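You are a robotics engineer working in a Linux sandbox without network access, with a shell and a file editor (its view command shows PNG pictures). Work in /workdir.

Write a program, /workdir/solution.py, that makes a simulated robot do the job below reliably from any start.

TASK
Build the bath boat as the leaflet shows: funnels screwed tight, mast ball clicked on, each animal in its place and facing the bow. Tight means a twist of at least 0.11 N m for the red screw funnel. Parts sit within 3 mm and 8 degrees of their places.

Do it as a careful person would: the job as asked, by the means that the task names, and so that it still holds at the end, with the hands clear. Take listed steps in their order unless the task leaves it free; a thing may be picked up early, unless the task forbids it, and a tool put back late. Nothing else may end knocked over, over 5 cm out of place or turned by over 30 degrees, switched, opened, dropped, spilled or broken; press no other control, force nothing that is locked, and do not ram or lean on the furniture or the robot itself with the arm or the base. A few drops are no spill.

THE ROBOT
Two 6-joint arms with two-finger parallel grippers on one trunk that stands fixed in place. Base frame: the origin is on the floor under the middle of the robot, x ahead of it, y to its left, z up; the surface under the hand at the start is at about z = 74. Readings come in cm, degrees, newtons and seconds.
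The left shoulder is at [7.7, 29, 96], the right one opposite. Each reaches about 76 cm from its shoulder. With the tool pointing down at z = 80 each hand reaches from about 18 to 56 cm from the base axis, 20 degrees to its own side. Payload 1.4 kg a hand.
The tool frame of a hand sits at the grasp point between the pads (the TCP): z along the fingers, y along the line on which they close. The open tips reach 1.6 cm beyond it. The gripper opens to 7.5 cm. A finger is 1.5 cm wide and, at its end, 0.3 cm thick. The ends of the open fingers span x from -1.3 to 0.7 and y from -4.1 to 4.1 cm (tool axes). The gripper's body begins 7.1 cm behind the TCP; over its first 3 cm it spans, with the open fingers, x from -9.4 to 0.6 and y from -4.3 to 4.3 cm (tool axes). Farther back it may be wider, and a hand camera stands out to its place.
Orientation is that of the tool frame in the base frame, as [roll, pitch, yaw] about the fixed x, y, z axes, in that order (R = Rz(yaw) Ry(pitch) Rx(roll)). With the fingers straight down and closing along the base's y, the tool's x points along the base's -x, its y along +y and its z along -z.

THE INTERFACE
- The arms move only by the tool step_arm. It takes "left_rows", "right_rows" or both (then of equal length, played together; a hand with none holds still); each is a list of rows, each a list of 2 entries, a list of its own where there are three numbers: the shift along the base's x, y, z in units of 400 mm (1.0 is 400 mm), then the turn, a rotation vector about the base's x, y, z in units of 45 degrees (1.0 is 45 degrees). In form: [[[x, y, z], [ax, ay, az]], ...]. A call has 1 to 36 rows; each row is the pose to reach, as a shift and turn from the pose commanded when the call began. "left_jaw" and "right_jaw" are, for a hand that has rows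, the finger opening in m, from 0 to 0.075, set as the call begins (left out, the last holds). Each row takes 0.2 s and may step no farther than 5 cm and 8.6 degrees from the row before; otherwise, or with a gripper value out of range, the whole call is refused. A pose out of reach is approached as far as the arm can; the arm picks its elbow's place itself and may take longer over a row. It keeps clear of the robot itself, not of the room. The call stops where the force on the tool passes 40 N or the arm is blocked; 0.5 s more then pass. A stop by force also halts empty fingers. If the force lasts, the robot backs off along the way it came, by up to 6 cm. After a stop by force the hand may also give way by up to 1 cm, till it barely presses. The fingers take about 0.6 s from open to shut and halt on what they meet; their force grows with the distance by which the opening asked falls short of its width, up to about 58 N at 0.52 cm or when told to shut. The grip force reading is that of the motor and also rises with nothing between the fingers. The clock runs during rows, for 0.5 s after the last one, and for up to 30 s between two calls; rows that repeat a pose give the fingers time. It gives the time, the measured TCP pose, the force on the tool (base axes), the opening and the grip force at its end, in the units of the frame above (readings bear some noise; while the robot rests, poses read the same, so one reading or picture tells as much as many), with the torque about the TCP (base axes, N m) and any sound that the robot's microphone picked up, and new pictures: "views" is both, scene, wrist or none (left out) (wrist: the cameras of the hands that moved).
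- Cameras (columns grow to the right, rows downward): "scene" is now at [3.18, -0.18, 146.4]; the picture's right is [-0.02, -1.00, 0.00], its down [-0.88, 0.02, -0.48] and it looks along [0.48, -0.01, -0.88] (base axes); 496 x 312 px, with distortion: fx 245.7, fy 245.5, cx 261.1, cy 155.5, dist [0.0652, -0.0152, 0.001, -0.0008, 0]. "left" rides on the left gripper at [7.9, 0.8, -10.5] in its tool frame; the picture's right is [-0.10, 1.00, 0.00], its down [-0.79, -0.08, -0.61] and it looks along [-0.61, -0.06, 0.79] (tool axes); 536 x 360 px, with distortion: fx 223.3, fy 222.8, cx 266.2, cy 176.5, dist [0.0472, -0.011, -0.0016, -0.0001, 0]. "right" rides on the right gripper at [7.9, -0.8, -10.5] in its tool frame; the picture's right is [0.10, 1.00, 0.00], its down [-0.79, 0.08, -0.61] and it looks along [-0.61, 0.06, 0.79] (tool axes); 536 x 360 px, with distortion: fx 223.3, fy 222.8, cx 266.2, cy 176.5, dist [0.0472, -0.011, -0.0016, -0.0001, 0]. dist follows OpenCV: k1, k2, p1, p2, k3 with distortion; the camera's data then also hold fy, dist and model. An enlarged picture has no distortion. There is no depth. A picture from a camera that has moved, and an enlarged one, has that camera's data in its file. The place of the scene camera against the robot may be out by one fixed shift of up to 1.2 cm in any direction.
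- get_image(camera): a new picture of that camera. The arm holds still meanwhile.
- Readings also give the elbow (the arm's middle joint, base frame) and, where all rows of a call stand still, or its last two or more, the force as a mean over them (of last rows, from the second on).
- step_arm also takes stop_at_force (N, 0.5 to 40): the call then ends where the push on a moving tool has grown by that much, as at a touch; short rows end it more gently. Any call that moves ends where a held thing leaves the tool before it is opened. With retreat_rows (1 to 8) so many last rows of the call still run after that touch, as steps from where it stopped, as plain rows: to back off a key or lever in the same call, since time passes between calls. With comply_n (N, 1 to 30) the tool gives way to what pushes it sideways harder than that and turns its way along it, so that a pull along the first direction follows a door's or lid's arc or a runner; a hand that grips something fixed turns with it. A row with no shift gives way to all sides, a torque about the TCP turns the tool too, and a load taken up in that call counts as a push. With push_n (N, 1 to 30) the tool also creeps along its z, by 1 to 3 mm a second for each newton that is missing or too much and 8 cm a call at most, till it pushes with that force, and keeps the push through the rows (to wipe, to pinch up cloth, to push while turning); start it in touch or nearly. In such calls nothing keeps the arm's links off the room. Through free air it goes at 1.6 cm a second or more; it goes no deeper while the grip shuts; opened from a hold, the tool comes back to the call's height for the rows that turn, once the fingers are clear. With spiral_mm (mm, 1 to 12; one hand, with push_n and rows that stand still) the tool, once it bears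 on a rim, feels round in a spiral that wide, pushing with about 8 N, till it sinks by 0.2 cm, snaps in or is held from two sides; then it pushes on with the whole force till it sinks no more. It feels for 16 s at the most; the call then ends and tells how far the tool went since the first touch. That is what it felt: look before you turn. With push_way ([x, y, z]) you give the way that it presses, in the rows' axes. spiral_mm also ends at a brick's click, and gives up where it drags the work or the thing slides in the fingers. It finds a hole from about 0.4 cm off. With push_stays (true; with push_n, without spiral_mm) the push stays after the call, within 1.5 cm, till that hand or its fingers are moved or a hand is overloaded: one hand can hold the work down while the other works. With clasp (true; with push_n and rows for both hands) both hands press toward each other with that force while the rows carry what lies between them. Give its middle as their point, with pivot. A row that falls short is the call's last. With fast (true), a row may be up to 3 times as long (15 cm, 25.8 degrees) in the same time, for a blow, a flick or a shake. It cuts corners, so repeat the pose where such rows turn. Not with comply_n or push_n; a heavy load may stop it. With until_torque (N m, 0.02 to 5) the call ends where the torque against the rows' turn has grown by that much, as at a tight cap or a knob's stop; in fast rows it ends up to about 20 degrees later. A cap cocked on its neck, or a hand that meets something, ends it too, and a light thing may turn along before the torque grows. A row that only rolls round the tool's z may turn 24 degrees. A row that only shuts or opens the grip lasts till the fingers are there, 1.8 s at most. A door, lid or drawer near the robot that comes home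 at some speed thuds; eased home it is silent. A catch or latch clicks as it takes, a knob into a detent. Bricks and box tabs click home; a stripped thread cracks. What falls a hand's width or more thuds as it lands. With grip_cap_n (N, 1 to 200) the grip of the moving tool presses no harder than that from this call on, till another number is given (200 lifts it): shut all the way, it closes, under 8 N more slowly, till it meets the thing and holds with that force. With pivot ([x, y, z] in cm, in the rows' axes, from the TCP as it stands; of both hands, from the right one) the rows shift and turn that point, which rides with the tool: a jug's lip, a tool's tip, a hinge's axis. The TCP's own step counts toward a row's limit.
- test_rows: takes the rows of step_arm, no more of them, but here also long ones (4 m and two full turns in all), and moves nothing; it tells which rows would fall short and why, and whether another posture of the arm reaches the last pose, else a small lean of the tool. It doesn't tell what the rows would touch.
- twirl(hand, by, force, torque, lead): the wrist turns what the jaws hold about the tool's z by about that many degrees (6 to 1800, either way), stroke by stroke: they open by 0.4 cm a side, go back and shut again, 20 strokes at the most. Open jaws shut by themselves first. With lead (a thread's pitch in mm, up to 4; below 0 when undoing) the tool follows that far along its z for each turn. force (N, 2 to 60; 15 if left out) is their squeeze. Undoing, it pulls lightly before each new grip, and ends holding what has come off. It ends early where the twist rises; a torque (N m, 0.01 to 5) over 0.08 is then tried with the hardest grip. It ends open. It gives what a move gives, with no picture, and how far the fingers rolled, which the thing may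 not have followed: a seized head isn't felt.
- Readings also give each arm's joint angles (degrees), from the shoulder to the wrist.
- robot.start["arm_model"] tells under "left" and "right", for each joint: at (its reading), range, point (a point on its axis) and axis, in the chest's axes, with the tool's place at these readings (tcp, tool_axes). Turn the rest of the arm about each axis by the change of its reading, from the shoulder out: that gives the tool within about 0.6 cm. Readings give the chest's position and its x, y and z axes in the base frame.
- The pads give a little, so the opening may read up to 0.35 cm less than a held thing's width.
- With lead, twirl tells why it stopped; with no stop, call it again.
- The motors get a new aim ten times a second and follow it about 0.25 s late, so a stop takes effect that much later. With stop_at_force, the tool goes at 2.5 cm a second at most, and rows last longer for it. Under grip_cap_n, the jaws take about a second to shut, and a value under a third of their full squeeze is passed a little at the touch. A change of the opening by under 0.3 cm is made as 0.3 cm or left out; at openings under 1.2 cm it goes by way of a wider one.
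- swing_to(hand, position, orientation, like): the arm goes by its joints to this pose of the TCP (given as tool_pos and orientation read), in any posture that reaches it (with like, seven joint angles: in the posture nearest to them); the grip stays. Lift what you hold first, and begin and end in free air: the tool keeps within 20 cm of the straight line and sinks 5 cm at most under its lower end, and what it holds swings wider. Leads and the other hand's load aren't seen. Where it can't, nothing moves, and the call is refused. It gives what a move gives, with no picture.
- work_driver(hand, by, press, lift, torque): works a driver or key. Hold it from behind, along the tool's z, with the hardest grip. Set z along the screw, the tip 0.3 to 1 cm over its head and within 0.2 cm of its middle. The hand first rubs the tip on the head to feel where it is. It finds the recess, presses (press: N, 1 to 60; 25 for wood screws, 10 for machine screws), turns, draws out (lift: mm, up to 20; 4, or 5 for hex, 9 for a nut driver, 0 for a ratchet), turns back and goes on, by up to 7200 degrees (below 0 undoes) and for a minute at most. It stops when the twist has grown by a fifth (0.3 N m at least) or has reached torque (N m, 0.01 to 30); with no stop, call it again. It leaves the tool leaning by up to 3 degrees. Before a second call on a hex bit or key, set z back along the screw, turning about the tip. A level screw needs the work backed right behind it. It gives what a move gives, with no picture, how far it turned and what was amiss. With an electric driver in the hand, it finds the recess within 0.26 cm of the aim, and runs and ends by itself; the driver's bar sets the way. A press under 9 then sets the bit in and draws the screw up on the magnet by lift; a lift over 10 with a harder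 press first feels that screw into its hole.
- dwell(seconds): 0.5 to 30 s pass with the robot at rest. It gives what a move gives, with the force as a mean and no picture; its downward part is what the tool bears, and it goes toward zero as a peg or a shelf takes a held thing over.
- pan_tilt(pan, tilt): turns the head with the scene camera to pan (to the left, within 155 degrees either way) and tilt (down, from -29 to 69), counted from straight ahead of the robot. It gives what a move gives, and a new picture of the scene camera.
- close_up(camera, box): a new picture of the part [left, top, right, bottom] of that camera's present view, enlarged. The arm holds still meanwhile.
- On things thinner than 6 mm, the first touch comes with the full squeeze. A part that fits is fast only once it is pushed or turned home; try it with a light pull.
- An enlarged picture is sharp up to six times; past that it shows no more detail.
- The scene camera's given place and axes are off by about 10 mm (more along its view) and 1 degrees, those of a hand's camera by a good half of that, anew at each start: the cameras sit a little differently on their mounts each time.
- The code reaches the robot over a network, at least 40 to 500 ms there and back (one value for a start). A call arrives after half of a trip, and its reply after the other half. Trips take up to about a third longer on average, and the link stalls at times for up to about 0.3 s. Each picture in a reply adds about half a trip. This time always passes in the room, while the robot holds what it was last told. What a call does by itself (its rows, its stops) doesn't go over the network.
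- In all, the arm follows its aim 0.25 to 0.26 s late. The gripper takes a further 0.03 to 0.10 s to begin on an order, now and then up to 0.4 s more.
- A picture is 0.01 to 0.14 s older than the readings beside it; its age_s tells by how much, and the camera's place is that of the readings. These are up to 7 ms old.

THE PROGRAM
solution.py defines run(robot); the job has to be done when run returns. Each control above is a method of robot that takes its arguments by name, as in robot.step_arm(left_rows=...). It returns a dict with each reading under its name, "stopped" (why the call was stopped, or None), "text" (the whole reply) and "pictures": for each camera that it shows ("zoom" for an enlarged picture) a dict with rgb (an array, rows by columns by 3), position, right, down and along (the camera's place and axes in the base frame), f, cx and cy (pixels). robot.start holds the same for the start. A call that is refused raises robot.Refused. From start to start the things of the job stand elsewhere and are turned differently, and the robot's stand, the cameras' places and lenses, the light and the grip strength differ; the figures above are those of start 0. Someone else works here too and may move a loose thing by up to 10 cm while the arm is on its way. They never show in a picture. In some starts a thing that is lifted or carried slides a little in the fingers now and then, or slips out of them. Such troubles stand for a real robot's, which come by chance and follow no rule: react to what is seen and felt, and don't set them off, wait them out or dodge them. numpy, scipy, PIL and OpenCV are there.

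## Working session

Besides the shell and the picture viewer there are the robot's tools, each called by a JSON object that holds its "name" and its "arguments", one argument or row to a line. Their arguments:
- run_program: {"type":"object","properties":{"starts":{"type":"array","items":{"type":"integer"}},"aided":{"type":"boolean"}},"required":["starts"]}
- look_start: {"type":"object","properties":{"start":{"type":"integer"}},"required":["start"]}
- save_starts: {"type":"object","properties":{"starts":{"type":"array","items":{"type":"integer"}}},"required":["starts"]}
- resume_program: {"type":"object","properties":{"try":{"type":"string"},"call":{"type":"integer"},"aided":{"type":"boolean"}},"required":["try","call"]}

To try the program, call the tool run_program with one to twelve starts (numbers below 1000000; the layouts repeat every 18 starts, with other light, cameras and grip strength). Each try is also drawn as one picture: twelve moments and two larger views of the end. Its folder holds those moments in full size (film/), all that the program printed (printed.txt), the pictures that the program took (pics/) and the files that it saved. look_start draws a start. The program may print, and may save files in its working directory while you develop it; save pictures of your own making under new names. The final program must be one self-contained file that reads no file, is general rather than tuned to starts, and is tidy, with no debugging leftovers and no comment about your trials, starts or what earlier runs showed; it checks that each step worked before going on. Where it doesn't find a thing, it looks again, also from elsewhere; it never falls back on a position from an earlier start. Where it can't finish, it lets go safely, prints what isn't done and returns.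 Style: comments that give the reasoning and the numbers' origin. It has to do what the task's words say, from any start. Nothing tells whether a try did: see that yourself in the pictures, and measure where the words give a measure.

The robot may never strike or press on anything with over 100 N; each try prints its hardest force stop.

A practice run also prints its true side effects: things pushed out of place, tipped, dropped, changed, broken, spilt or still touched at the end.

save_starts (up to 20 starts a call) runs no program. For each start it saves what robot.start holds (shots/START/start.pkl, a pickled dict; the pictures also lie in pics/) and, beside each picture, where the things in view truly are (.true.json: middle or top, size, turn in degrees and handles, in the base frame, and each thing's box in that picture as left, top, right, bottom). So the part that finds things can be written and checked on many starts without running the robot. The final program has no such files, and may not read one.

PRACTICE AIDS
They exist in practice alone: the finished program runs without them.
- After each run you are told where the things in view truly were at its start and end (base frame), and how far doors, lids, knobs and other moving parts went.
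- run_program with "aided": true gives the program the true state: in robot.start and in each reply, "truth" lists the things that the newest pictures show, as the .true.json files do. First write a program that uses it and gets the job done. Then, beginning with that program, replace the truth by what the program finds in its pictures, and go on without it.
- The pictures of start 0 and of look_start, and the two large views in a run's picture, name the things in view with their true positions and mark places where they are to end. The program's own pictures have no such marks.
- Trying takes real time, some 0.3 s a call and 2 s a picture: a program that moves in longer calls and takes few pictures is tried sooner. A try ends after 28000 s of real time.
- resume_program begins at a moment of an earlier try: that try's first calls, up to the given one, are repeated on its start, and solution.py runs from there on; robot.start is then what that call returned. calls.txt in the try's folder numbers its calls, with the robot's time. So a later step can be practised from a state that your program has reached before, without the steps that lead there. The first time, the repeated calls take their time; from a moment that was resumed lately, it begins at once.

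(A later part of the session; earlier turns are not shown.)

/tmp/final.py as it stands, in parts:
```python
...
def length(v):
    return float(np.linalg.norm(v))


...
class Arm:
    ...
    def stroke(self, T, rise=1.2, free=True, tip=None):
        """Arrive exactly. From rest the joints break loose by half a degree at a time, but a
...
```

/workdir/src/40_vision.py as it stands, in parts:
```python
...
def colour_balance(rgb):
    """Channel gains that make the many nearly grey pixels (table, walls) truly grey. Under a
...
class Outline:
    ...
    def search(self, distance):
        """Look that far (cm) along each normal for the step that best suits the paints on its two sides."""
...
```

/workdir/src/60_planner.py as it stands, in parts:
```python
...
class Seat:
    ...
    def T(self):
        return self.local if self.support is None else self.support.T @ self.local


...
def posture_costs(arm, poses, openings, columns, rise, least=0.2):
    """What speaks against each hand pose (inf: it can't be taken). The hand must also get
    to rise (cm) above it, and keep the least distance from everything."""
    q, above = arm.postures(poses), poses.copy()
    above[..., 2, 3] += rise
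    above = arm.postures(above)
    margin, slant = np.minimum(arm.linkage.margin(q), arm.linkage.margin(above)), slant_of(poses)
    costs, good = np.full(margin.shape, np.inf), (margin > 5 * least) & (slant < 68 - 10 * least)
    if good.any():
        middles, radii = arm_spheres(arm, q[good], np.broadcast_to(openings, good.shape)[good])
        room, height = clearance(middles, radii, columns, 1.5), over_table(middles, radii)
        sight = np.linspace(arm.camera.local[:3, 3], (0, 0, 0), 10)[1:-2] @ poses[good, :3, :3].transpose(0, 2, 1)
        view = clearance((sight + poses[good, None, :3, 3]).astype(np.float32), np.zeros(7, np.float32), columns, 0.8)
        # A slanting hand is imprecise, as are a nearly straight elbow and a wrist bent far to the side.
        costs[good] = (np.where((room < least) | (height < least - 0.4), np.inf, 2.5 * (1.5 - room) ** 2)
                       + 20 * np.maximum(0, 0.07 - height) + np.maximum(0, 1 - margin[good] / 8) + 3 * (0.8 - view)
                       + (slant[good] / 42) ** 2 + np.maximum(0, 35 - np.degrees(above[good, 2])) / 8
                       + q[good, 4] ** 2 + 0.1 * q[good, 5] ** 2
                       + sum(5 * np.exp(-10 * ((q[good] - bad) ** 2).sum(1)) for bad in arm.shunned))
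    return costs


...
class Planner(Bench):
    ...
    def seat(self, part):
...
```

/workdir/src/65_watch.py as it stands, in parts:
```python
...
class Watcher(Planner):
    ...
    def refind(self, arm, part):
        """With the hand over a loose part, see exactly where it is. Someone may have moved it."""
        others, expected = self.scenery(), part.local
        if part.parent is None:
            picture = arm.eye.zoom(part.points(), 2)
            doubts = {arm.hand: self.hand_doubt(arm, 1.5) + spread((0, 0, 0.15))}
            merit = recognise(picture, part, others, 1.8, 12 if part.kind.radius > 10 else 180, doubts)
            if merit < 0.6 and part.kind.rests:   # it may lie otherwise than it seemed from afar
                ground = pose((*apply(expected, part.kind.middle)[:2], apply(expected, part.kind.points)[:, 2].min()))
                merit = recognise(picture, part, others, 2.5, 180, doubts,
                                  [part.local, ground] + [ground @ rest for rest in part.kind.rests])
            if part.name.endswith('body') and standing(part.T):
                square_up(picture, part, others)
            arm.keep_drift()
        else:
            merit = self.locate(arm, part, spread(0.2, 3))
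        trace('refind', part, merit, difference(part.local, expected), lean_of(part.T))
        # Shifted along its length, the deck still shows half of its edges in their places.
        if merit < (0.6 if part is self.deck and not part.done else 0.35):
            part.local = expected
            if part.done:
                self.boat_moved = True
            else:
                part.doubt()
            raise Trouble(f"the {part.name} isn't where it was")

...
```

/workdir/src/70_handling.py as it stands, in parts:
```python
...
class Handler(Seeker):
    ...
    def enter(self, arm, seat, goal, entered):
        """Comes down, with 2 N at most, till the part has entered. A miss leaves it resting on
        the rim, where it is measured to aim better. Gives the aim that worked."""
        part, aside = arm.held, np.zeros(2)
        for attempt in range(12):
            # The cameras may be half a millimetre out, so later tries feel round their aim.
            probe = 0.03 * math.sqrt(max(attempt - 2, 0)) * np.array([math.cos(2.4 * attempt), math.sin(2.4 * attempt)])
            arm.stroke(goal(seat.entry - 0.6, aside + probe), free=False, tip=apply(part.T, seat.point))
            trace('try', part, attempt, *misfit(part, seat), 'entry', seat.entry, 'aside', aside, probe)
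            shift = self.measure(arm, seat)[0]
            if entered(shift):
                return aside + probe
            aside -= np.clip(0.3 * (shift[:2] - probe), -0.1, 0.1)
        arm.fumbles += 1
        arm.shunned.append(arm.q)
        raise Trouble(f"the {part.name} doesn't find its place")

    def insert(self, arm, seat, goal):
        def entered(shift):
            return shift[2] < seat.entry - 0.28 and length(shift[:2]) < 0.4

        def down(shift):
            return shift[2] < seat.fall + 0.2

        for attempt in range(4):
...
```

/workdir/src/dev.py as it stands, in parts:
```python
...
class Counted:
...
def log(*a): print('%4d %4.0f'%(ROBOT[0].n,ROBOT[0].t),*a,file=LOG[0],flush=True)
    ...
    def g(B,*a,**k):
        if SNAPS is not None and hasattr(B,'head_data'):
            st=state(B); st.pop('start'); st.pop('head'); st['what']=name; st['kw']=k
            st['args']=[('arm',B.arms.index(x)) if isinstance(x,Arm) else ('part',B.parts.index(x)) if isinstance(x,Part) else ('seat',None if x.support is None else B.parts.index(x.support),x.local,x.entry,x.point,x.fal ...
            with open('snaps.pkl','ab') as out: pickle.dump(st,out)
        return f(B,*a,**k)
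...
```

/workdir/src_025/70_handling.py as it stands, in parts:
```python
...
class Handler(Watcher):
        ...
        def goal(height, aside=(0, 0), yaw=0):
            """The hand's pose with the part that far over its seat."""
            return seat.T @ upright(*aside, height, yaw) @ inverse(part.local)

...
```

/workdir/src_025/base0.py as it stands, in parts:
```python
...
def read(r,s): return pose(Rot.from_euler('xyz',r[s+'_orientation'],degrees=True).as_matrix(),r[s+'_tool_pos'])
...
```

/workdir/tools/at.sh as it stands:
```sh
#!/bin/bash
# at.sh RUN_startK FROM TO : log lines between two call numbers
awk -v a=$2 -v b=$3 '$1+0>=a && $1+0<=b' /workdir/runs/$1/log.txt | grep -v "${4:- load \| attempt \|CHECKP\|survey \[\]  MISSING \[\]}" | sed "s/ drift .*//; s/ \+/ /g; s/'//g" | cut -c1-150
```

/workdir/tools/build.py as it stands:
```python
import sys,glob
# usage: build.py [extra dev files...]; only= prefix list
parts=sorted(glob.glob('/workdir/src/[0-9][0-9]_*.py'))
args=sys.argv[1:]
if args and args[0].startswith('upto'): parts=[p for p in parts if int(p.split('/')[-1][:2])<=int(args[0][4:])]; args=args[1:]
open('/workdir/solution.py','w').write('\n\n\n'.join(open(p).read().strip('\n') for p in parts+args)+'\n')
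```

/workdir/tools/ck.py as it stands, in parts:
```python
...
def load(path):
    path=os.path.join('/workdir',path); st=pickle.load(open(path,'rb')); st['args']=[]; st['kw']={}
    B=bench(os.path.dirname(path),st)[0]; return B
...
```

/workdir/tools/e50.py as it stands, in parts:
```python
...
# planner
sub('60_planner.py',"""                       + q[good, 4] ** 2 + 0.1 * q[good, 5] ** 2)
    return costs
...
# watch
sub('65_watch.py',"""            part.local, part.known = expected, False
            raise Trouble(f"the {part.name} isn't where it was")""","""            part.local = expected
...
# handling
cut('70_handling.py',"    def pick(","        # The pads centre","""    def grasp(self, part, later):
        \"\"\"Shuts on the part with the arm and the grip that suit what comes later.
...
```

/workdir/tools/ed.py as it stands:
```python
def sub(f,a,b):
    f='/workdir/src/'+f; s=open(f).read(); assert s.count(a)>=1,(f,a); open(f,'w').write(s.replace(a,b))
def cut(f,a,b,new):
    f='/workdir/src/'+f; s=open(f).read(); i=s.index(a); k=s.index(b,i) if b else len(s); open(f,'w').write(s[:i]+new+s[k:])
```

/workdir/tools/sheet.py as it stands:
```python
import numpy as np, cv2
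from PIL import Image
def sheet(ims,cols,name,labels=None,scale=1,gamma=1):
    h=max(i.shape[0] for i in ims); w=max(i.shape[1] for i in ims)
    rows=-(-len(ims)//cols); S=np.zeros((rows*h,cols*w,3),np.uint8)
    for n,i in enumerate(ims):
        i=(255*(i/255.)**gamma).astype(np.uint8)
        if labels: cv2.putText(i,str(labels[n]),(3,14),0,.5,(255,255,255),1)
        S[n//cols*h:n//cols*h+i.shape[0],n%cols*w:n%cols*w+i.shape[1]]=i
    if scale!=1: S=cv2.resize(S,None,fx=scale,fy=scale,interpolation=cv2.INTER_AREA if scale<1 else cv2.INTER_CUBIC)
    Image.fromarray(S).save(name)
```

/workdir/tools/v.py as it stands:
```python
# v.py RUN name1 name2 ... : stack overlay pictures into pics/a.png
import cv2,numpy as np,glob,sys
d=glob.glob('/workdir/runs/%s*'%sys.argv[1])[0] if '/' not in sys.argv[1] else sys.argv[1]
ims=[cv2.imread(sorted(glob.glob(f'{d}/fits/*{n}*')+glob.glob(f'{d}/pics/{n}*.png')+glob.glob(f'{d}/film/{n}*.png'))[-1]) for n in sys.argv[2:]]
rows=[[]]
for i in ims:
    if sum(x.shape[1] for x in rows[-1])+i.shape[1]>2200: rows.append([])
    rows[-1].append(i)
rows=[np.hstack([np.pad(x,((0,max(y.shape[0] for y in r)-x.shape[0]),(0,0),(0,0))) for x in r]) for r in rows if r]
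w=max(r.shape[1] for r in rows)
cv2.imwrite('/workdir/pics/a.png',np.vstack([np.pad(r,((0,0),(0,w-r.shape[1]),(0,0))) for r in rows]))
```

```bash
cd /workdir && (timeout 280 python tools/t15.py 0 2 4 6 8 10 12 14 > /tmp/before_a.txt 2>&1 &); timeout 280 python tools/t15.py 1 3 5 7 9 11 13 15 > /tmp/before_b.txt 2>&1; sleep 10; cd tools; python - <<'E'
from ed import *
sub('60_planner.py','''        # A slanting hand is imprecise, as are a nearly straight elbow and a wrist bent far to the side.
''','''        # A slanting hand is imprecise, as are a wrist bent far to the side and a nearly straight
        # elbow. That matters more for putting a part in than for picking it up.
        stretch = np.maximum(0, 35 - np.degrees(above[good, 2])) / (3 if rise else 8)
''')
sub('60_planner.py','''                       + (slant[good] / 42) ** 2 + np.maximum(0, 35 - np.degrees(above[good, 2])) / 8
                       + q[good, 4] ** 2 + 0.1 * q[good, 5] ** 2
''','''                       + (slant[good] / 42) ** 2 + stretch + q[good, 4] ** 2 + 0.1 * q[good, 5] ** 2
''')
sub('70_handling.py','''        """Comes down, with 2 N at most, till the part has entered. A miss leaves it resting on
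        the rim, where it is measured to aim better. Gives the aim that worked."""
        part, aside = arm.held, np.zeros(2)
''','''        """Comes down, with 2 or 3 N at most, till the part has entered. A miss leaves it resting
        on the rim, where it is measured to aim better. Gives the aim that worked."""
        part, aside, depth = arm.held, np.zeros(2), 0.6
''')
sub('70_handling.py',"arm.stroke(goal(seat.entry - 0.6, aside + probe)","arm.stroke(goal(seat.entry - depth, aside + probe)")
sub('70_handling.py','''            aside -= np.clip(0.3 * (shift[:2] - probe), -0.1, 0.1)
''','''            aside -= np.clip(0.3 * (shift[:2] - probe), -0.1, 0.1)
            if length(shift[:2]) < 0.12 and shift[2] < seat.entry - 0.06:   # past the rim, but the hand stays high
                depth = min(depth + 0.15, 1.0)
''')
sub('65_watch.py','''        # Shifted along its length, the deck still shows half of its edges in their places.
        if merit < (0.6 if part is self.deck and not part.done else 0.35):
''','''        # Shifted along its length, the deck still shows half of its edges in their places. A part
        # that the search has found at the same place again is just hard to see from here.
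        again = sum(length(part.T[:2, 3] - place) < 1.5 for place in part.kind.doubted)
        if merit < (0.6 if part is self.deck and not part.done else 0.35) * 0.8 ** min(again, 2):
''')
E
cd ..; (timeout 280 python tools/t15.py 0 2 4 6 8 10 12 14 > /tmp/after_a.txt 2>&1 &); timeout 280 python tools/t15.py 1 3 5 7 9 11 13 15 > /tmp/after_b.txt 2>&1; sleep 10; cat /tmp/before_?.txt /tmp/after_?.txt | sed 's/tows.*//; s/site[^;]*;//' | sort -s -n -k1,1 | cut -c1-250
```

```text
0  deck aside 0.6 0.5 [56. -9.] -75; lion body inf/3; lion head inf/4; fox head inf/6 
0  deck aside 0.6 0.5 [56. -9.] -75; lion body inf/3; lion head inf/4; fox head inf/6 
1  deck aside 0.4 0.4 [57. -9.] -75; buoy 21/7; lion body inf/6; lion head 10/3 
1  deck aside 0.4 0.4 [57. -9.] -75; buoy 21/7; lion body inf/6; lion head 10/3 
2  deck aside 0.3 0.4 [56. -9.] -75; lion body inf/4; lion head inf/5; fox head 12/5 
2  deck aside 0.3 0.4 [56. -9.] -75; lion body inf/4; lion head inf/5; fox head 12/6 
3  deck aside 0.7 0.6 [56. -9.] -90; wheel 10/8; ballast inf/4; buoy 16/7; lion body 10/6; giraffe head inf/4; lion head 11/3 
3  deck aside 0.7 0.6 [56. -9.] -90; wheel 10/8; ballast inf/4; buoy 16/7; lion body 10/6; giraffe head inf/4; lion head 11/3 
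4  deck aside 2.1 1.7 [51.  6.] -75; ballast 15/6; pennant inf/2; lion body inf/4; fox body inf/4; fox head inf/8 
4  deck aside 2.2 1.6 [51.  6.] -75; ballast 15/6; pennant inf/2; lion body inf/4; fox body inf/4; fox head inf/8 
5  deck aside 0.5 0.3 [51. -3.] -105; cabin 13/6; giraffe body 21/5; lion head inf/8; fox head 8/6 
5  deck aside 0.5 0.3 [51. -3.] -105; cabin 13/6; giraffe body 21/5; lion head inf/8; fox head 8/6 
6  deck aside 0.3 0.3 [53. -9.] -90; buoy 14/5; lion body inf/5; fox body inf/7; lion head 10/4; fox head inf/7 
6  deck aside 0.3 0.3 [53. -9.] -90; buoy 14/5; lion body inf/5; fox body inf/7; lion head 10/4; fox head inf/7 
7  deck aside 0.2 0.1 [ 40. -42.] 150; buoy 25/9; pennant inf/9; lion body inf/5; giraffe head inf/4 
7  deck aside 0.2 0.1 [ 40. -42.] 150; buoy 25/9; pennant inf/9; lion body inf/5; giraffe head inf/4 
8  deck aside 1.3 1.2 [49.  0.] -105; lion body inf/4; lion head 10/3 
8  deck aside 1.3 1.2 [49.  0.] -105; lion body inf/4; lion head 10/3 
9  deck aside 0.3 0.3 [ 53. -18.] -105; buoy 18/7; lion body inf/5; giraffe head inf/3; lion head inf/6; fox head 8/7 
9  deck aside 0.3 0.3 [ 53. -18.] -105; buoy 18/7; lion body inf/6; giraffe head inf/3; lion head inf/6; fox head 8/7 
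10  hull inf/4; deck aside 0.5 0.4 [ 57. -15.] -75 
10  hull inf/4; deck aside 0.5 0.4 [ 57. -15.] -75 
11  deck aside 0.5 0.4 [ 50. -12.] -105; lion body inf/4; lion head inf/11; fox head inf/6 
11  deck aside 0.5 0.4 [ 50. -12.] -105; lion body inf/4; lion head inf/11; fox head inf/6 
12  hull inf/4; deck aside 1.2 1.1 [55. -6.] -90; lion body 22/4; giraffe head 17/2; lion head 10/4; fox head 10/6 
12  hull inf/4; deck aside 1.2 1.1 [55. -6.] -90; lion body 22/4; giraffe head 17/2; lion head 10/4; fox head 10/6 
13  deck aside 0.4 0.3 [ 56. -42.] 135; lion body inf/7; lion head 13/4 
13  deck aside 0.4 0.3 [ 56. -42.] 135; lion body inf/7; lion head 13/4 
14  deck aside 1.0 0.7 [52.  3.] -90; cabin 13/3; lion body 21/5; lion head 10/5; fox head inf/7 
14  deck aside 1.0 0.7 [52.  3.] -90; cabin 13/3; lion body 21/5; fox body 9/8; lion head 10/5; fox head inf/6 
15  deck aside 0.4 0.4 [54. -9.] -90; buoy 22/7; lion body inf/5; fox body inf/6; lion head inf/8; fox head 9/6 
15  deck aside 0.4 0.4 [54. -9.] -90; buoy 22/7; lion body inf/5; fox body inf/6; lion head inf/8; fox head 9/6 
```

```bash
cd /workdir/tools && cat > t61.py <<'E'
from lib import *
worst=[]; G=[]
for f in sorted(glob.glob('/workdir/shots/*/start.pkl')):
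    st=pickle.load(open(f,'rb'))
    for cam,data in st['pictures'].items():
        rgb=data['rgb']; g=colour_balance(rgb); G.append((np.ptp(g),f.split('/')[-2],cam,g.round(2),int(np.median(rgb))))
        for cast_ in([1.22,1,.8],[.8,1,1.22],[1.1,.9,1.1],[.9,1.1,.9]):
            for b in(.55,1,1.3):
                im=np.clip(rgb*g*cast_*b,0,255).astype(np.uint8); e=colour_balance(im)*cast_; worst.append((np.ptp(e/e.mean()),f.split('/')[-2],cam,cast_,b))
print(len(G)); 
for x in sorted(G,key=lambda x:-x[0])[:6]: print(x)
print(sorted(x[-1] for x in G)[:8])
for x in sorted(worst,key=lambda x:-x[0])[:6]: print(x)
E
python t61.py
```

```text
114
(np.float64(0.21536429638236876), '16', 'left', array([1.12, 0.99, 0.91]), 95)
(np.float64(0.2122164021997094), '16', 'scene', array([1.12, 1.01, 0.9 ]), 110)
(np.float64(0.20577901470155613), '1000', 'left', array([1.11, 1.  , 0.91]), 92)
(np.float64(0.2021406765794117), '9', 'left', array([1.12, 0.98, 0.92]), 75)
(np.float64(0.18284977494592147), '1002', 'right', array([1.11, 0.99, 0.92]), 85)
(np.float64(0.1809372684241921), '16', 'right', array([1.1 , 1.  , 0.92]), 105)
[68, 69, 69, 70, 72, 72, 72, 73]
(np.float64(0.015840886448674873), '16', 'scene', [0.8, 1, 1.22], 1.3)
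(np.float64(0.015669317827820217), '1013', 'scene', [0.8, 1, 1.22], 1.3)
(np.float64(0.012705071097436793), '16', 'scene', [1.22, 1, 0.8], 1.3)
(np.float64(0.01224250912904179), '1013', 'scene', [1.22, 1, 0.8], 1.3)
(np.float64(0.010918803002468391), '12', 'scene', [1.22, 1, 0.8], 1.3)
(np.float64(0.0109145651926843), '1010', 'scene', [0.8, 1, 1.22], 1.3)
```

```bash
cd /workdir && tools/at.sh 038_start92 878 915; echo; tools/at.sh 038_start88 190 226;  echo; tools/at.sh 038_start85 418 462; echo; tools/at.sh 038_start83 955 985
```

```text
 880 1456 measure buoy [-0.24 0.2 0.34] 0.76 0.00 [0.77, 0.91, 0.91, 0.46]
 881 1459 down buoy [-0.24 0.2 0.32] 0.79 0.00
 885 1459 measure buoy [-0.22 0.18 0.33] 1.11 0.00 [0.76, 0.92, 0.90, 0.70]
 886 1462 down buoy [-0.55 0.47 0.33] 1.79 0.00
 890 1462 measure buoy [-0.25 0.19 0.34] 1.30 0.00 [0.73, 0.92, 0.89, 0.31]
 890 1462 TROUBLE the buoy doesnt go down
 895 1476 observer left -4.38 [-63. -25. 112. 46. -35. -31.]
 901 1483 measure buoy [-0.05 0.17 10.73] 0.80 0.00 [0.83, 0.92, 0.92, 0.19]
 906 1486 measure buoy [ 0.02 0.02 10.64] 0.43 0.00 [0.84, 0.95, 0.92, 0.17]
 907 1490 try buoy 0 [-0. -0.08 9.42] 0.10 0.00 entry 9.90 aside [0. 0.] [0. 0.]
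 911 1490 measure buoy [-0. -0.08 9.45] 0.53 0.00 [0.82, 0.96, 0.93, 0.16]
 912 1497 down buoy [-0.33 0.27 0.37] 1.31 0.00

 198 308 confirm hull [-0.1 -0.04 0. ] 0.01 -0.26 0.93
 198 308 ===== 2 wheel
 211 333 confirm deck [ 0. 0.05 -0. ] 0.00 0.03 0.76
 212 333 TROUBLE the wheel isnt to be seen
 217 344 survey [] MISSING [wheel]
 218 344 survey [(wheel, array([39.4, 43.6]))] wheel 0.59 MISSING []
 224 352 refind wheel 0.75 [-0.02 0.18 0. ] [ 0. 0. -0.6] 0.00

 419 582 refind funnel 0.72 [-0. 0.25 0. ] [ 0. -0. -0.] 0.01
 422 588 come down funnel [0.38 0.03 0.6 ]
 423 591 come down funnel [0.23 0.17 1.16]
 424 593 come down funnel [0.31 0.2 0.41]
 425 595 come down funnel [0.23 0.18 0.17]
 426 597 grip funnel left 7.29 tilt 30.01 miss [ 0.32 -0.12 0.01] width 2.40 2.20 [19. 81. 9. 60. 1. 2.]
 429 599 stopover funnel [41.62 21. 74. ] y0.0 l0.0 inf 0.87
 431 608 observer right -5.26 [ 21. 66. 22. 47. -56. -44.]
 437 617 TROUBLE the funnel isnt in the fingers
 446 641 survey [] MISSING [funnel]
 447 641 survey [(funnel, array([63.1, 49.4]))] MISSING []
 453 650 refind funnel 0.72 [0.02 0.22 0. ] [ 0. -0. -0.] 0.01
 456 656 come down funnel [0.32 0.12 0.5 ]
 457 659 come down funnel [ 0.04 0.08 -0.18]
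 458 660 grip funnel left 6.81 tilt 30.01 miss [-0.04 -0.07 -0.19] width 2.40 2.28 [19. 77. 16. 57. 1. 2.]

 957 1579 refind ball 0.61 [-0.04 0.38 0. ] [ 0. -0. 0.] 0.00
 960 1585 come down ball [0.05 0.03 0.11]
 961 1587 grip ball right 6.54 tilt 0.00 miss [0.02 0.06 0.11] width 2.15 2.02 [ 57. 78. 14. 85. -0. -51.]
 964 1589 TROUBLE the ball isnt in the fingers
 972 1606 survey [] MISSING [ball]
 973 1606 survey [(ball, array([35.3, 10.5]))] MISSING []
 979 1616 refind ball 0.56 [-0.04 0.39 0. ] [-0. -0. -0.] 0.00
 983 1622 refind ball 0.67 [-0. -0.12 0. ] [-0. 0. 0.] 0.00
```

```bash
cd /workdir && tools/at.sh 038_start92 855 880 XXX; tools/at.sh 038_start92 912 935; ls runs/038_start92/fits | awk -F_ '$1>=865 && $1<=930' | tr '\n' ' '; python tools/v.py runs/038_start92 0880_measure 0916_measure
```

```text
 860 1439 load buoy 0.86 [ 0.01 -0.01 0. ] [0.4 0.4 0. ]
 860 1439 measure buoy [ 0.04 0.11 10.82] 0.90 0.00 [0.87, 0.92, 0.86, 0.52]
 865 1442 load buoy 0.86 [ 0. 0. -0.] [0.1 0.1 0.3]
 865 1442 measure buoy [-0. 0.06 10.8 ] 0.24 0.00 [0.85, 0.93, 0.84, 0.64]
 866 1446 try buoy 0 [0.06 0.06 9.4 ] 0.24 0.00 entry 9.90 aside [0. 0.] [0. 0.]
 870 1446 load buoy 0.84 [ 0. 0.01 -0. ] [-0.1 0. 0.3]
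 870 1446 measure buoy [0.03 0.06 9.41] 0.32 0.00 [0.82, 0.96, 0.82, 0.39]
 871 1452 down buoy [-0.22 0.27 0.36] 0.84 0.00
 875 1452 load buoy 0.76 [ 0.01 -0. 0.01] [-0.1 -0. 0.3]
 875 1452 measure buoy [-0.13 0.22 0.34] 0.91 0.00 [0.76, 0.94, 0.91, 0.59]
 876 1456 down buoy [-0.19 0.24 0.32] 0.70 0.00
 880 1456 load buoy 0.75 [-0. -0. 0.] [ 0.1 -0. 0.1]
 880 1456 measure buoy [-0.24 0.2 0.34] 0.76 0.00 [0.77, 0.91, 0.91, 0.46]
 912 1497 down buoy [-0.33 0.27 0.37] 1.31 0.00
 916 1497 measure buoy [-0.22 0.26 0.31] 0.10 0.00 [0.86, 0.85, 0.85, 0.32]
 917 1500 down buoy [-0.22 0.25 0.13] 1.02 0.00
 923 1503 locate buoy [-0.15 0.14 2.79] y-0.0 l0.4 0.87 hull 0.31 [34.85 -3.03 74. ] y-96.0 l0.0
 923 1503 confirm buoy [-0.15 0.14 -0.01] 0.41 0.00 0.87
 924 1508 ===== 12 pennant
 930 1516 refind pennant 0.89 [-0.08 -0.03 0. ] [-0. 0. 0.4] 0.00
 933 1523 come down pennant [0.04 0.06 0.03]
 934 1525 grip pennant right 1.06 tilt 0.00 miss [ 0.06 -0.04 0.03] width 1.50 1.40 [ -1. 31. 105. 43. -1. -26.]
0865_measure.jpg 0870_measure.jpg 0875_measure.jpg 0880_measure.jpg 0885_measure.jpg 0890_measure.jpg 0901_measure.jpg 0906_measure.jpg 0911_measure.jpg 0916_measure.jpg 0923_locate.jpg 
```

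View /workdir/pics/a.png

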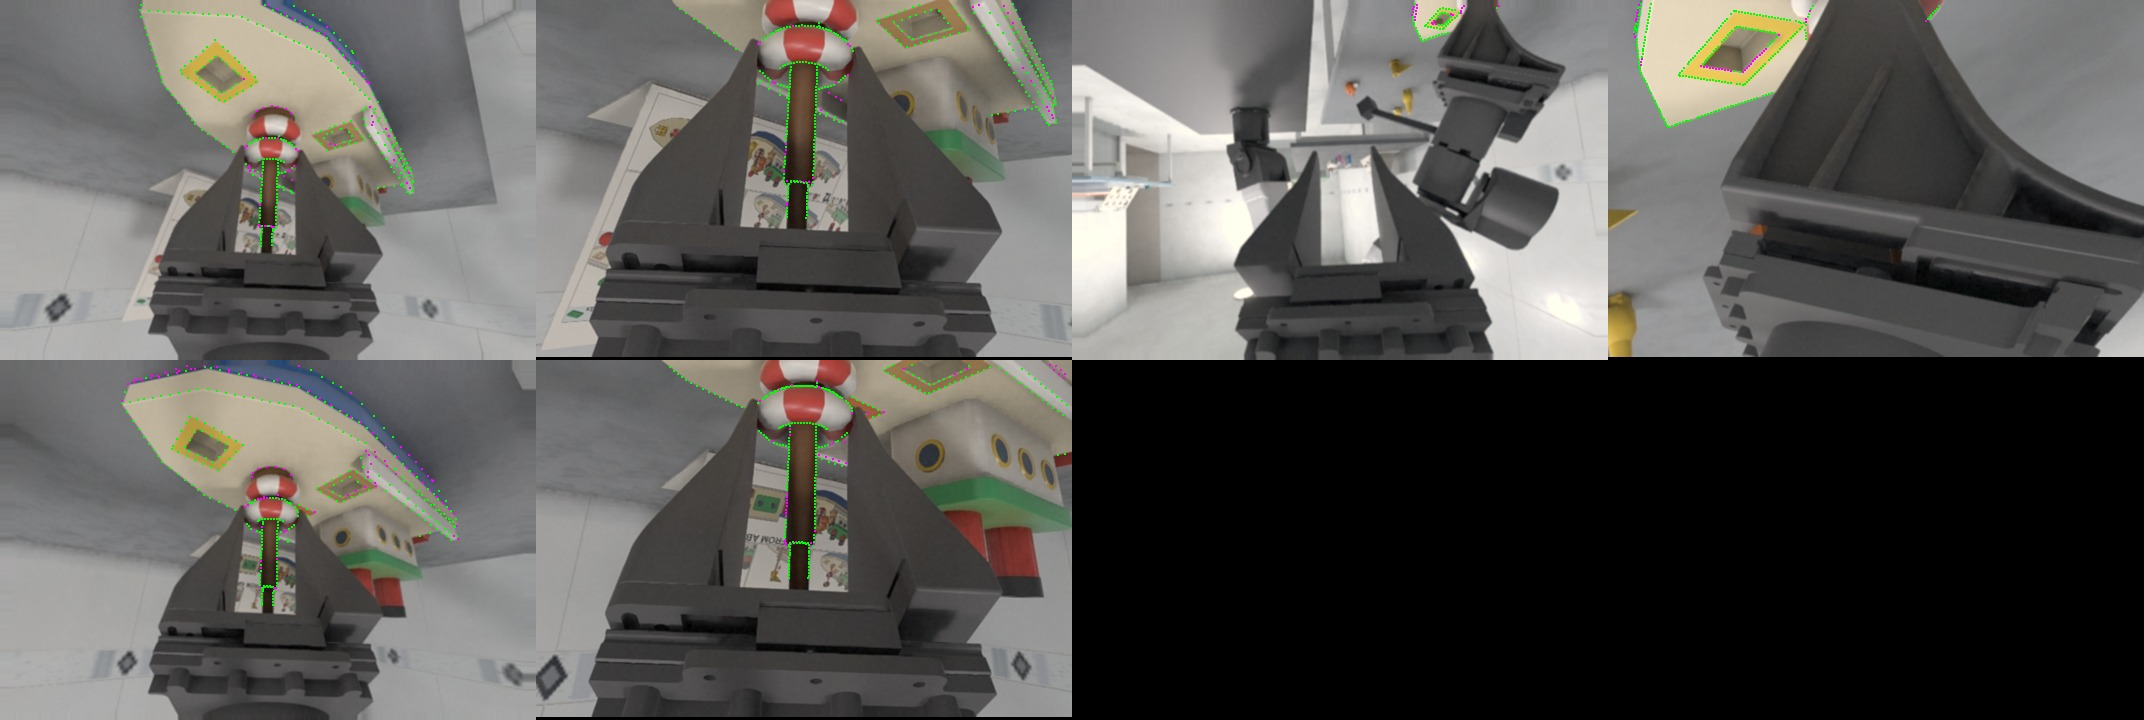

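```bash
cd /workdir/tools && cat > t62.py <<'E'
import glob,re,numpy as np
rows=[]
for d in sorted(glob.glob('/workdir/runs/03[1-9]_*')+glob.glob('/workdir/runs/04*')):
    try: L=open(d+'/log.txt').read().split('\n')
    except: continue
    for i,l in enumerate(L):
        m=re.search(r' grip (.*?) (left|right) (\S+) tilt (\S+) .*\[([^\]]*)\]$',l)
        if not m: continue
        q=np.array(m[5].split(),float); bad=''
        for x in L[i+1:i+60]:
            if ' grip ' in x or ' try ' in x or ' confirm ' in x or '=====' in x: break
            if 'TROUBLE' in x: bad=x.split('TROUBLE ')[1][:75]; break
        k=0
        while ' come down ' in L[i-1-k]: k+=1
        rows.append((q[2],m[1],float(m[3]),float(m[4]),k,bad,d[-11:],l.split()[0]))
for lo,hi in((0,12),(12,18),(18,24),(24,30),(30,40),(40,60),(60,180)):
    r=[x for x in rows if lo<=x[0]<hi]; b=[x for x in r if re.search('fingers|left the tool|held th',x[5])]
    print(lo,hi,len(r),'bad',len(b),'strokes %.1f'%np.mean([x[4] for x in r]))
for x in sorted(rows):
    if x[0]<24 or re.search('fingers|left the tool|held th',x[5]): print(*x)
E
python t62.py | cut -c1-150
```

```text
0 12 6 bad 3 strokes 1.8
12 18 13 bad 3 strokes 1.4
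18 24 27 bad 1 strokes 1.4
24 30 46 bad 2 strokes 1.1
30 40 293 bad 4 strokes 1.1
40 60 434 bad 1 strokes 0.9
60 180 687 bad 5 strokes 0.8
7.0 ballast 15.78 30.0 1 the ballast has shifted too far in the fingers 035_start64 272
9.0 funnel 7.29 30.01 4 the funnel isn't in the fingers 038_start85 426
10.0 pennant 6.36 30.0 2  032_start51 913
11.0 funnel 6.87 30.01 3  032_start49 460
11.0 pennant 8.14 54.0 1  35_start115 961
11.0 roof 6.78 20.0 0 the fingers missed the roof 031_start42 388
13.0 pennant 7.76 54.0 3  035_start97 1016
14.0 ball 6.54 0.0 1 the ball isn't in the fingers 038_start83 961
14.0 ball 8.15 0.0 1  035_start65 913
14.0 lion body 6.66 12.02 2  037_start74 1210
14.0 pennant 6.37 30.01 1  038_start87 951
14.0 pennant 7.91 54.0 1  032_start61 987
15.0 cabin 2.54 38.01 2  038_start86 349
15.0 lion body 5.3 21.99 1  037_start72 1064
16.0 buoy 8.62 54.01 0 the fingers missed the buoy 034_start25 249
16.0 fox head 11.18 54.0 2  032_start53 1256
16.0 funnel 6.81 30.01 2  038_start85 458
16.0 lion body 6.97 12.0 1  035_start97 1202
17.0 buoy 10.29 54.0 1 the fingers missed the buoy 032_start79 997
18.0 lion body 4.94 12.0 1  035_start58 1183
18.0 lion body 6.59 11.99 3  035_start62 1279
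18.0 lion head 5.06 49.19 0  031_start45 1411
18.0 lion head 10.54 54.0 2  032_start59 1308
18.0 lion head 12.03 54.0 1  037_start77 1205
19.0 ball 3.27 12.0 2  035_start64 1119
19.0 fox head 11.29 54.0 1  037_start71 1268
20.0 ball 3.95 12.0 0  031_start46 1061
20.0 cabin 2.49 38.01 1  035_start50 335
20.0 cabin 2.56 38.01 2  037_start68 318
20.0 fox head 11.43 54.0 2  038_start89 1228
20.0 funnel 7.37 30.01 2  036_start67 536
20.0 lion head 10.52 54.0 0  031_start41 1362
20.0 pennant 6.03 30.0 2  037_start69 935
20.0 wheel 8.48 30.01 1  032_start57 193
21.0 deck 4.37 30.01 1  032_start51 280
21.0 fox head 8.01 30.0 3  032_start51 1288
21.0 roof 4.91 12.01 1  032_start60 367
21.0 wheel 8.62 30.01 3  037_start75 198
22.0 ball 3.55 12.0 1  038_start82 1045
22.0 buoy 5.09 54.0 1  032_start61 926
22.0 pennant 6.22 58.0 2  038_start82 975
22.0 pennant 7.73 58.01 0  031_start46 990
22.0 wheel 8.56 30.01 0  031_start39 196
23.0 buoy 3.9 54.0 3  032_start55 861
23.0 funnel 2.7 20.01 2  037_start73 643
23.0 lion head 2.82 27.53 0 the fingers missed the lion head 031_start45 1395
27.0 ball 2.01 12.0 3 the fingers missed the ball 037_start68 1079
27.0 cabin 2.83 0.0 1 the left arm stopped short (stopped in row 7 (left hand): the held thing le 035_start64 440
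37.0 ball 0.87 10.0 2 the fingers missed the ball 035_start50 1069
37.0 deck 0.1 0.03 1 the right arm stopped short (stopped in row 7 (right hand): the held thing  037_start71 268
38.0 giraffe head 3.92 50.0 1 the giraffe head isn't in the fingers 035_start63 1271
39.0 ballast 2.7 0.0 0 the right arm stopped short (stopped in row 5 (right hand): the held thing  031_start45 222
41.0 giraffe head 2.88 50.0 1 the giraffe head isn't in the fingers 035_start63 1252
60.0 cabin 3.31 10.01 1 the cabin isn't in the fingers 036_start65 298
73.0 roof 1.33 9.99 0 the left arm stopped short (stopped in row 6 (left hand): the held thing le 031_start47 362
91.0 ballast 4.91 8.13 1 the right arm stopped short (stopped in row 5 (right hand): the held thing  036_start67 307
108.0 wheel 3.45 0.0 1 the left arm stopped short (stopped in row 15 (left hand): the held thing l 037_start76 287
126.0 wheel 3.55 0.01 0 the left arm stopped short (stopped in row 6 (left hand): the held thing le 031_start44 187
```

```bash
cd /workdir/tools; python - <<'E'
from ed import *
sub('60_planner.py','''        # A slanting hand is imprecise, as are a wrist bent far to the side and a nearly straight
        # elbow. That matters more for putting a part in than for picking it up.
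        stretch = np.maximum(0, 35 - np.degrees(above[good, 2])) / (3 if rise else 8)
''','''        # A slanting hand is imprecise, as are a wrist bent far to the side and a nearly straight
        # elbow: under 20 degrees, strokes miss by half a centimetre. At a seat that counts double.
        stretch = np.interp(np.degrees(above[good, 2]), (0, 16, 24, 35), (8.5, 6.4, 1.4, 0)) * (2 if rise else 1)
''')
sub('70_handling.py','''            return shift[2] < seat.fall + 0.2
''','''            return shift[2] < seat.fall + (0.5 if arm.held.name == 'buoy' else 0.2)   # a buoy slips down by itself
''')
E
cd ..; (timeout 280 python tools/t15.py 0 2 4 6 8 10 12 14 16 > /tmp/after_a.txt 2>&1 &); timeout 280 python tools/t15.py 1 3 5 7 9 11 13 15 17 > /tmp/after_b.txt 2>&1; sleep 10; cat /tmp/after_?.txt | sed 's/site[^;]*;//' | sort -s -n -k1,1 | cut -c1-250
```

```text
0  deck aside 0.6 0.5 [56. -9.] -75; lion body inf/3; lion head inf/4; fox head inf/6 tows h0 d0 d0 d3 d3 r11 trim ['0.4', '0.6'] 16s
1  deck aside 0.4 0.4 [57. -9.] -75; buoy 21/7; lion body inf/6; lion head 10/3 tows h0 d0 d0 d3 d3 r11 trim ['0.4', '0.2'] 13s
2  deck aside 0.3 0.4 [56. -9.] -75; lion body inf/4; lion head inf/5; fox head 12/6 tows h0 d0 d0 d1 d3 r10 trim ['0.4', '0.4'] 14s
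3  deck aside 0.7 0.6 [56. -9.] -90; wheel 11/8; ballast inf/4; buoy 16/7; lion body 10/6; giraffe head inf/4; lion head 11/3 tows h0 d0 d0 d3 d3 r11 trim ['0.4', '0.6'] 15s
4  deck aside 2.2 1.6 [51.  6.] -75; ballast 15/6; pennant inf/2; lion body inf/4; fox body inf/4; fox head inf/8 tows h0 d0 d0 d0 d3 r11 trim ['0.4', '0.6'] 15s
5  deck aside 0.5 0.3 [51. -3.] -105; cabin 13/6; giraffe body 21/5; lion head inf/8; fox head 8/6 tows h0 d0 d0 d1 d3 r10 trim ['0.4', '0.6'] 16s
6  hull 10/5; deck aside 0.3 0.3 [51. -6.] -90; buoy 14/5; lion body inf/5; fox body inf/7; lion head 10/4; fox head inf/6 tows h0 d0 d0 d2 d3 r11 trim ['0.4', '0.4'] 18s
7  deck aside 0.2 0.1 [ 40. -42.] 150; buoy 25/9; pennant inf/13; lion body inf/5; giraffe head inf/4 tows h0 d0 d0 d2 d3 d11 trim ['0.4', '0.6'] 16s
8  deck aside 1.3 1.2 [49.  0.] -105; lion body inf/4; lion head 10/3 tows h0 d0 d0 d0 d3 r11 trim ['0.4', '0.6'] 12s
9  deck aside 0.3 0.3 [ 53. -18.] -105; buoy 18/7; lion body inf/6; giraffe head inf/3; lion head inf/6; fox head 8/7 tows h0 d0 d1 d3 d4 d11 trim ['0.8', '0.2'] 17s
10  hull inf/4; deck aside 0.5 0.4 [ 57. -15.] -75 tows h0 d0 d0 d1 d3 r11 trim ['0.4', '0.5'] 9s
11  deck aside 0.5 0.4 [ 50. -12.] -105; lion body inf/4; lion head inf/11; fox head inf/6 tows h0 d0 d0 d3 d3 d11 trim ['0.4', '0.6'] 15s
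12  hull inf/4; deck aside 1.2 1.1 [55. -6.] -90; lion body 22/4; giraffe head 18/2; lion head 10/4; fox head 10/6 tows h0 d0 d0 d2 d3 d11 trim ['0.4', '0.6'] 15s
13  deck aside 0.4 0.3 [ 56. -42.] 135; lion body inf/7; lion head 13/4 tows h0 d0 d0 d1 d3 d11 trim ['0.4', '0.6'] 13s
14  deck aside 1.0 0.7 [52.  3.] -90; cabin 13/3; lion body 21/5; fox body 8/8; lion head 10/5; fox head inf/6 tows h0 d0 d0 d1 d3 r11 trim ['0.4', '1.8'] 18s
15  deck aside 0.4 0.4 [54. -9.] -90; buoy 24/7; lion body inf/5; fox body inf/6; lion head inf/8; fox head 12/6 tows h0 d0 d0 d1 d3 r10 trim ['0.4', '0.6'] 18s
16  deck aside 0.8 0.7 [55. -6.] -75; lion body inf/5; lion head inf/5; fox head 8/7 tows h0 d0 d0 d2 d3 r11 trim ['0.4', '0.5'] 13s
17  deck aside 0.2 0.2 [ 51. -12.] -105; lion body inf/4; fox body inf/5; fox head inf/19 tows h0 d0 d0 d0 d3 r11 trim ['0.4', '0.6'] 19s
```

```bash
cd /workdir && ls src backup runs | head -80 && wc -l src/*.py && diff -r src backup/src_038 | head -200
```

```text
backup:
src_038
src_before_032
src_before_035
src_before_036
src_before_038

runs:
005_start0
006_start14
006_start2
006_start6
009_start13
009_start2
009_start3
009_start8
010_start0
010_start1
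010_start11
010_start15
010_start4
010_start5
010_start7
011_start0
011_start5
012_start6
013_start2
014_start2
015_start2
016_start2
017_start2
018_start2
019_start2
020_start2
021_start2
022_start2
022_start4
022_start9
023_start13
023_start2
023_start4
023_start7
023_start9
024_start18
024_start19
024_start21
024_start23
024_start24
024_start26
024_start28
024_start32
025_start19
025_start23
025_start24
025_start26
025_start28
025_start32
026_start23
026_start24
027_start19
027_start20
027_start21
027_start22
027_start23
027_start24
027_start25
027_start27
028_start0
028_start1
029_start20
029_start21
029_start22
029_start23
029_start25
029_start29
029_start30
029_start31
029_start33
029_start34
029_start35
   125 src/10_geom.py
   113 src/20_mesh.py
   184 src/25_shapes.py
    89 src/30_linkage.py
   165 src/35_parts.py
   368 src/40_vision.py
   248 src/42_eyes.py
   224 src/45_arm.py
   132 src/50_room.py
   228 src/55_bench.py
   234 src/60_planner.py
   281 src/65_watch.py
   162 src/67_search.py
   378 src/70_handling.py
   231 src/80_job.py
     8 src/90_run.py
    38 src/base0.py
   116 src/dev.py
   118 src/dev_models.py
    21 src/kin0.py
    20 src/x_body.py
    64 src/x_cal.py
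    21 src/x_cam.py
    68 src/x_far.py
    35 src/x_job.py
    22 src/x_meet.py
    39 src/x_pos.py
     2 src/x_setup.py
    16 src/x_str.py
    15 src/x_tiles.py
  3765 total
diff -r src/40_vision.py backup/src_038/40_vision.py
100,108c100,103
<     """Channel gains that make the many nearly grey pixels (table, walls) truly grey. Under a
<     strong cast they aren't nearly grey at first, so they are picked in three ever stricter rounds."""
<     pixels, gains = rgb[::3, ::3].reshape(-1, 3).astype(float), np.ones(3)
<     pixels = pixels[(pixels.mean(1) > 25) & (pixels.max(1) < 250)]
<     for within in (0.6, 0.3, 0.15):
<         tints = pixels * gains / (pixels * gains).mean(1, keepdims=True)
<         tints = tints[np.ptp(tints, axis=1) < within]
<         gains /= np.median(tints, 0) if len(tints) else 1
<     return gains
---
>     """Channel gains that make the many nearly grey pixels (table, walls) truly grey."""
>     pixels = rgb[::3, ::3].reshape(-1, 3).astype(float)
>     pixels = pixels[(pixels.mean(1) > 50) & (np.ptp(pixels, axis=1) < 0.3 * pixels.mean(1))]
>     return 1 / np.median(pixels / pixels.mean(1, keepdims=True), 0) if len(pixels) else np.ones(3)
diff -r src/60_planner.py backup/src_038/60_planner.py
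55,57c55
<         # A slanting hand is imprecise, as are a wrist bent far to the side and a nearly straight
<         # elbow: under 20 degrees, strokes miss by half a centimetre. At a seat that counts double.
<         stretch = np.interp(np.degrees(above[good, 2]), (0, 16, 24, 35), (8.5, 6.4, 1.4, 0)) * (2 if rise else 1)
---
>         # A slanting hand is imprecise, as are a nearly straight elbow and a wrist bent far to the side.
60c58,59
<                        + (slant[good] / 42) ** 2 + stretch + q[good, 4] ** 2 + 0.1 * q[good, 5] ** 2
---
>                        + (slant[good] / 42) ** 2 + np.maximum(0, 35 - np.degrees(above[good, 2])) / 8
>                        + q[good, 4] ** 2 + 0.1 * q[good, 5] ** 2
diff -r src/65_watch.py backup/src_038/65_watch.py
124,127c124,125
<         # Shifted along its length, the deck still shows half of its edges in their places. A part
<         # that the search has found at the same place again is just hard to see from here.
<         again = sum(length(part.T[:2, 3] - place) < 1.5 for place in part.kind.doubted)
<         if merit < (0.6 if part is self.deck and not part.done else 0.35) * 0.8 ** min(again, 2):
---
>         # Shifted along its length, the deck still shows half of its edges in their places.
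>         if merit < (0.6 if part is self.deck and not part.done else 0.35):
diff -r src/70_handling.py backup/src_038/70_handling.py
241,243c241,243
<         """Comes down, with 2 or 3 N at most, till the part has entered. A miss leaves it resting
<         on the rim, where it is measured to aim better. Gives the aim that worked."""
<         part, aside, depth = arm.held, np.zeros(2), 0.6
---
>         """Comes down, with 2 N at most, till the part has entered. A miss leaves it resting on
>         the rim, where it is measured to aim better. Gives the aim that worked."""
>         part, aside = arm.held, np.zeros(2)
247c247
<             arm.stroke(goal(seat.entry - depth, aside + probe), free=False, tip=apply(part.T, seat.point))
---
>             arm.stroke(goal(seat.entry - 0.6, aside + probe), free=False, tip=apply(part.T, seat.point))
253,254d252
<             if length(shift[:2]) < 0.12 and shift[2] < seat.entry - 0.06:   # past the rim, but the hand stays high
<                 depth = min(depth + 0.15, 1.0)
264c262
<             return shift[2] < seat.fall + (0.5 if arm.held.name == 'buoy' else 0.2)   # a buoy slips down by itself
---
>             return shift[2] < seat.fall + 0.2
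```

```bash
cd /workdir && python tools/final.py /tmp/final_try.py && python tools/lint.py /tmp/final_try.py; wc /tmp/final_try.py; cat tools/go.sh; cat tools/final.py
```

```text
163955 bytes 3156 lines; long: 0
attrs never read []
consts []
  3156  20135 163955 /tmp/final_try.py
#!/bin/bash
# go.sh 'json' : write dev.json and build the dev program
cd /workdir; echo "$1" > dev.json; python tools/build.py ${2:-src/x_job.py} src/dev.py; python -m pyflakes solution.py 2>/dev/null | grep -v "imported but unused\|redefinition" | head; python -c "import ast;ast.parse(open('solution.py').read())"
# final.py : build /workdir/solution.py without the development hooks
import ast,glob,sys
src='\n\n\n'.join(open(p).read().strip('\n') for p in sorted(glob.glob('/workdir/src/[0-9][0-9]_*.py')))+'\n'
lines=src.split('\n'); drop=set()
for node in ast.walk(ast.parse(src)):
    if isinstance(node,ast.Expr) and isinstance(node.value,ast.Call) and getattr(node.value.func,'id','')=='trace':
        drop|=set(range(node.lineno-1,node.end_lineno))
out='\n'.join(l for k,l in enumerate(lines) if k not in drop)
ast.parse(out); assert 'trace' not in out
open(sys.argv[1] if len(sys.argv)>1 else '/workdir/solution.py','w').write(out)
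print(len(out),'bytes',out.count('\n'),'lines; long:',sum(len(l)>120 for l in out.split('\n')))
```

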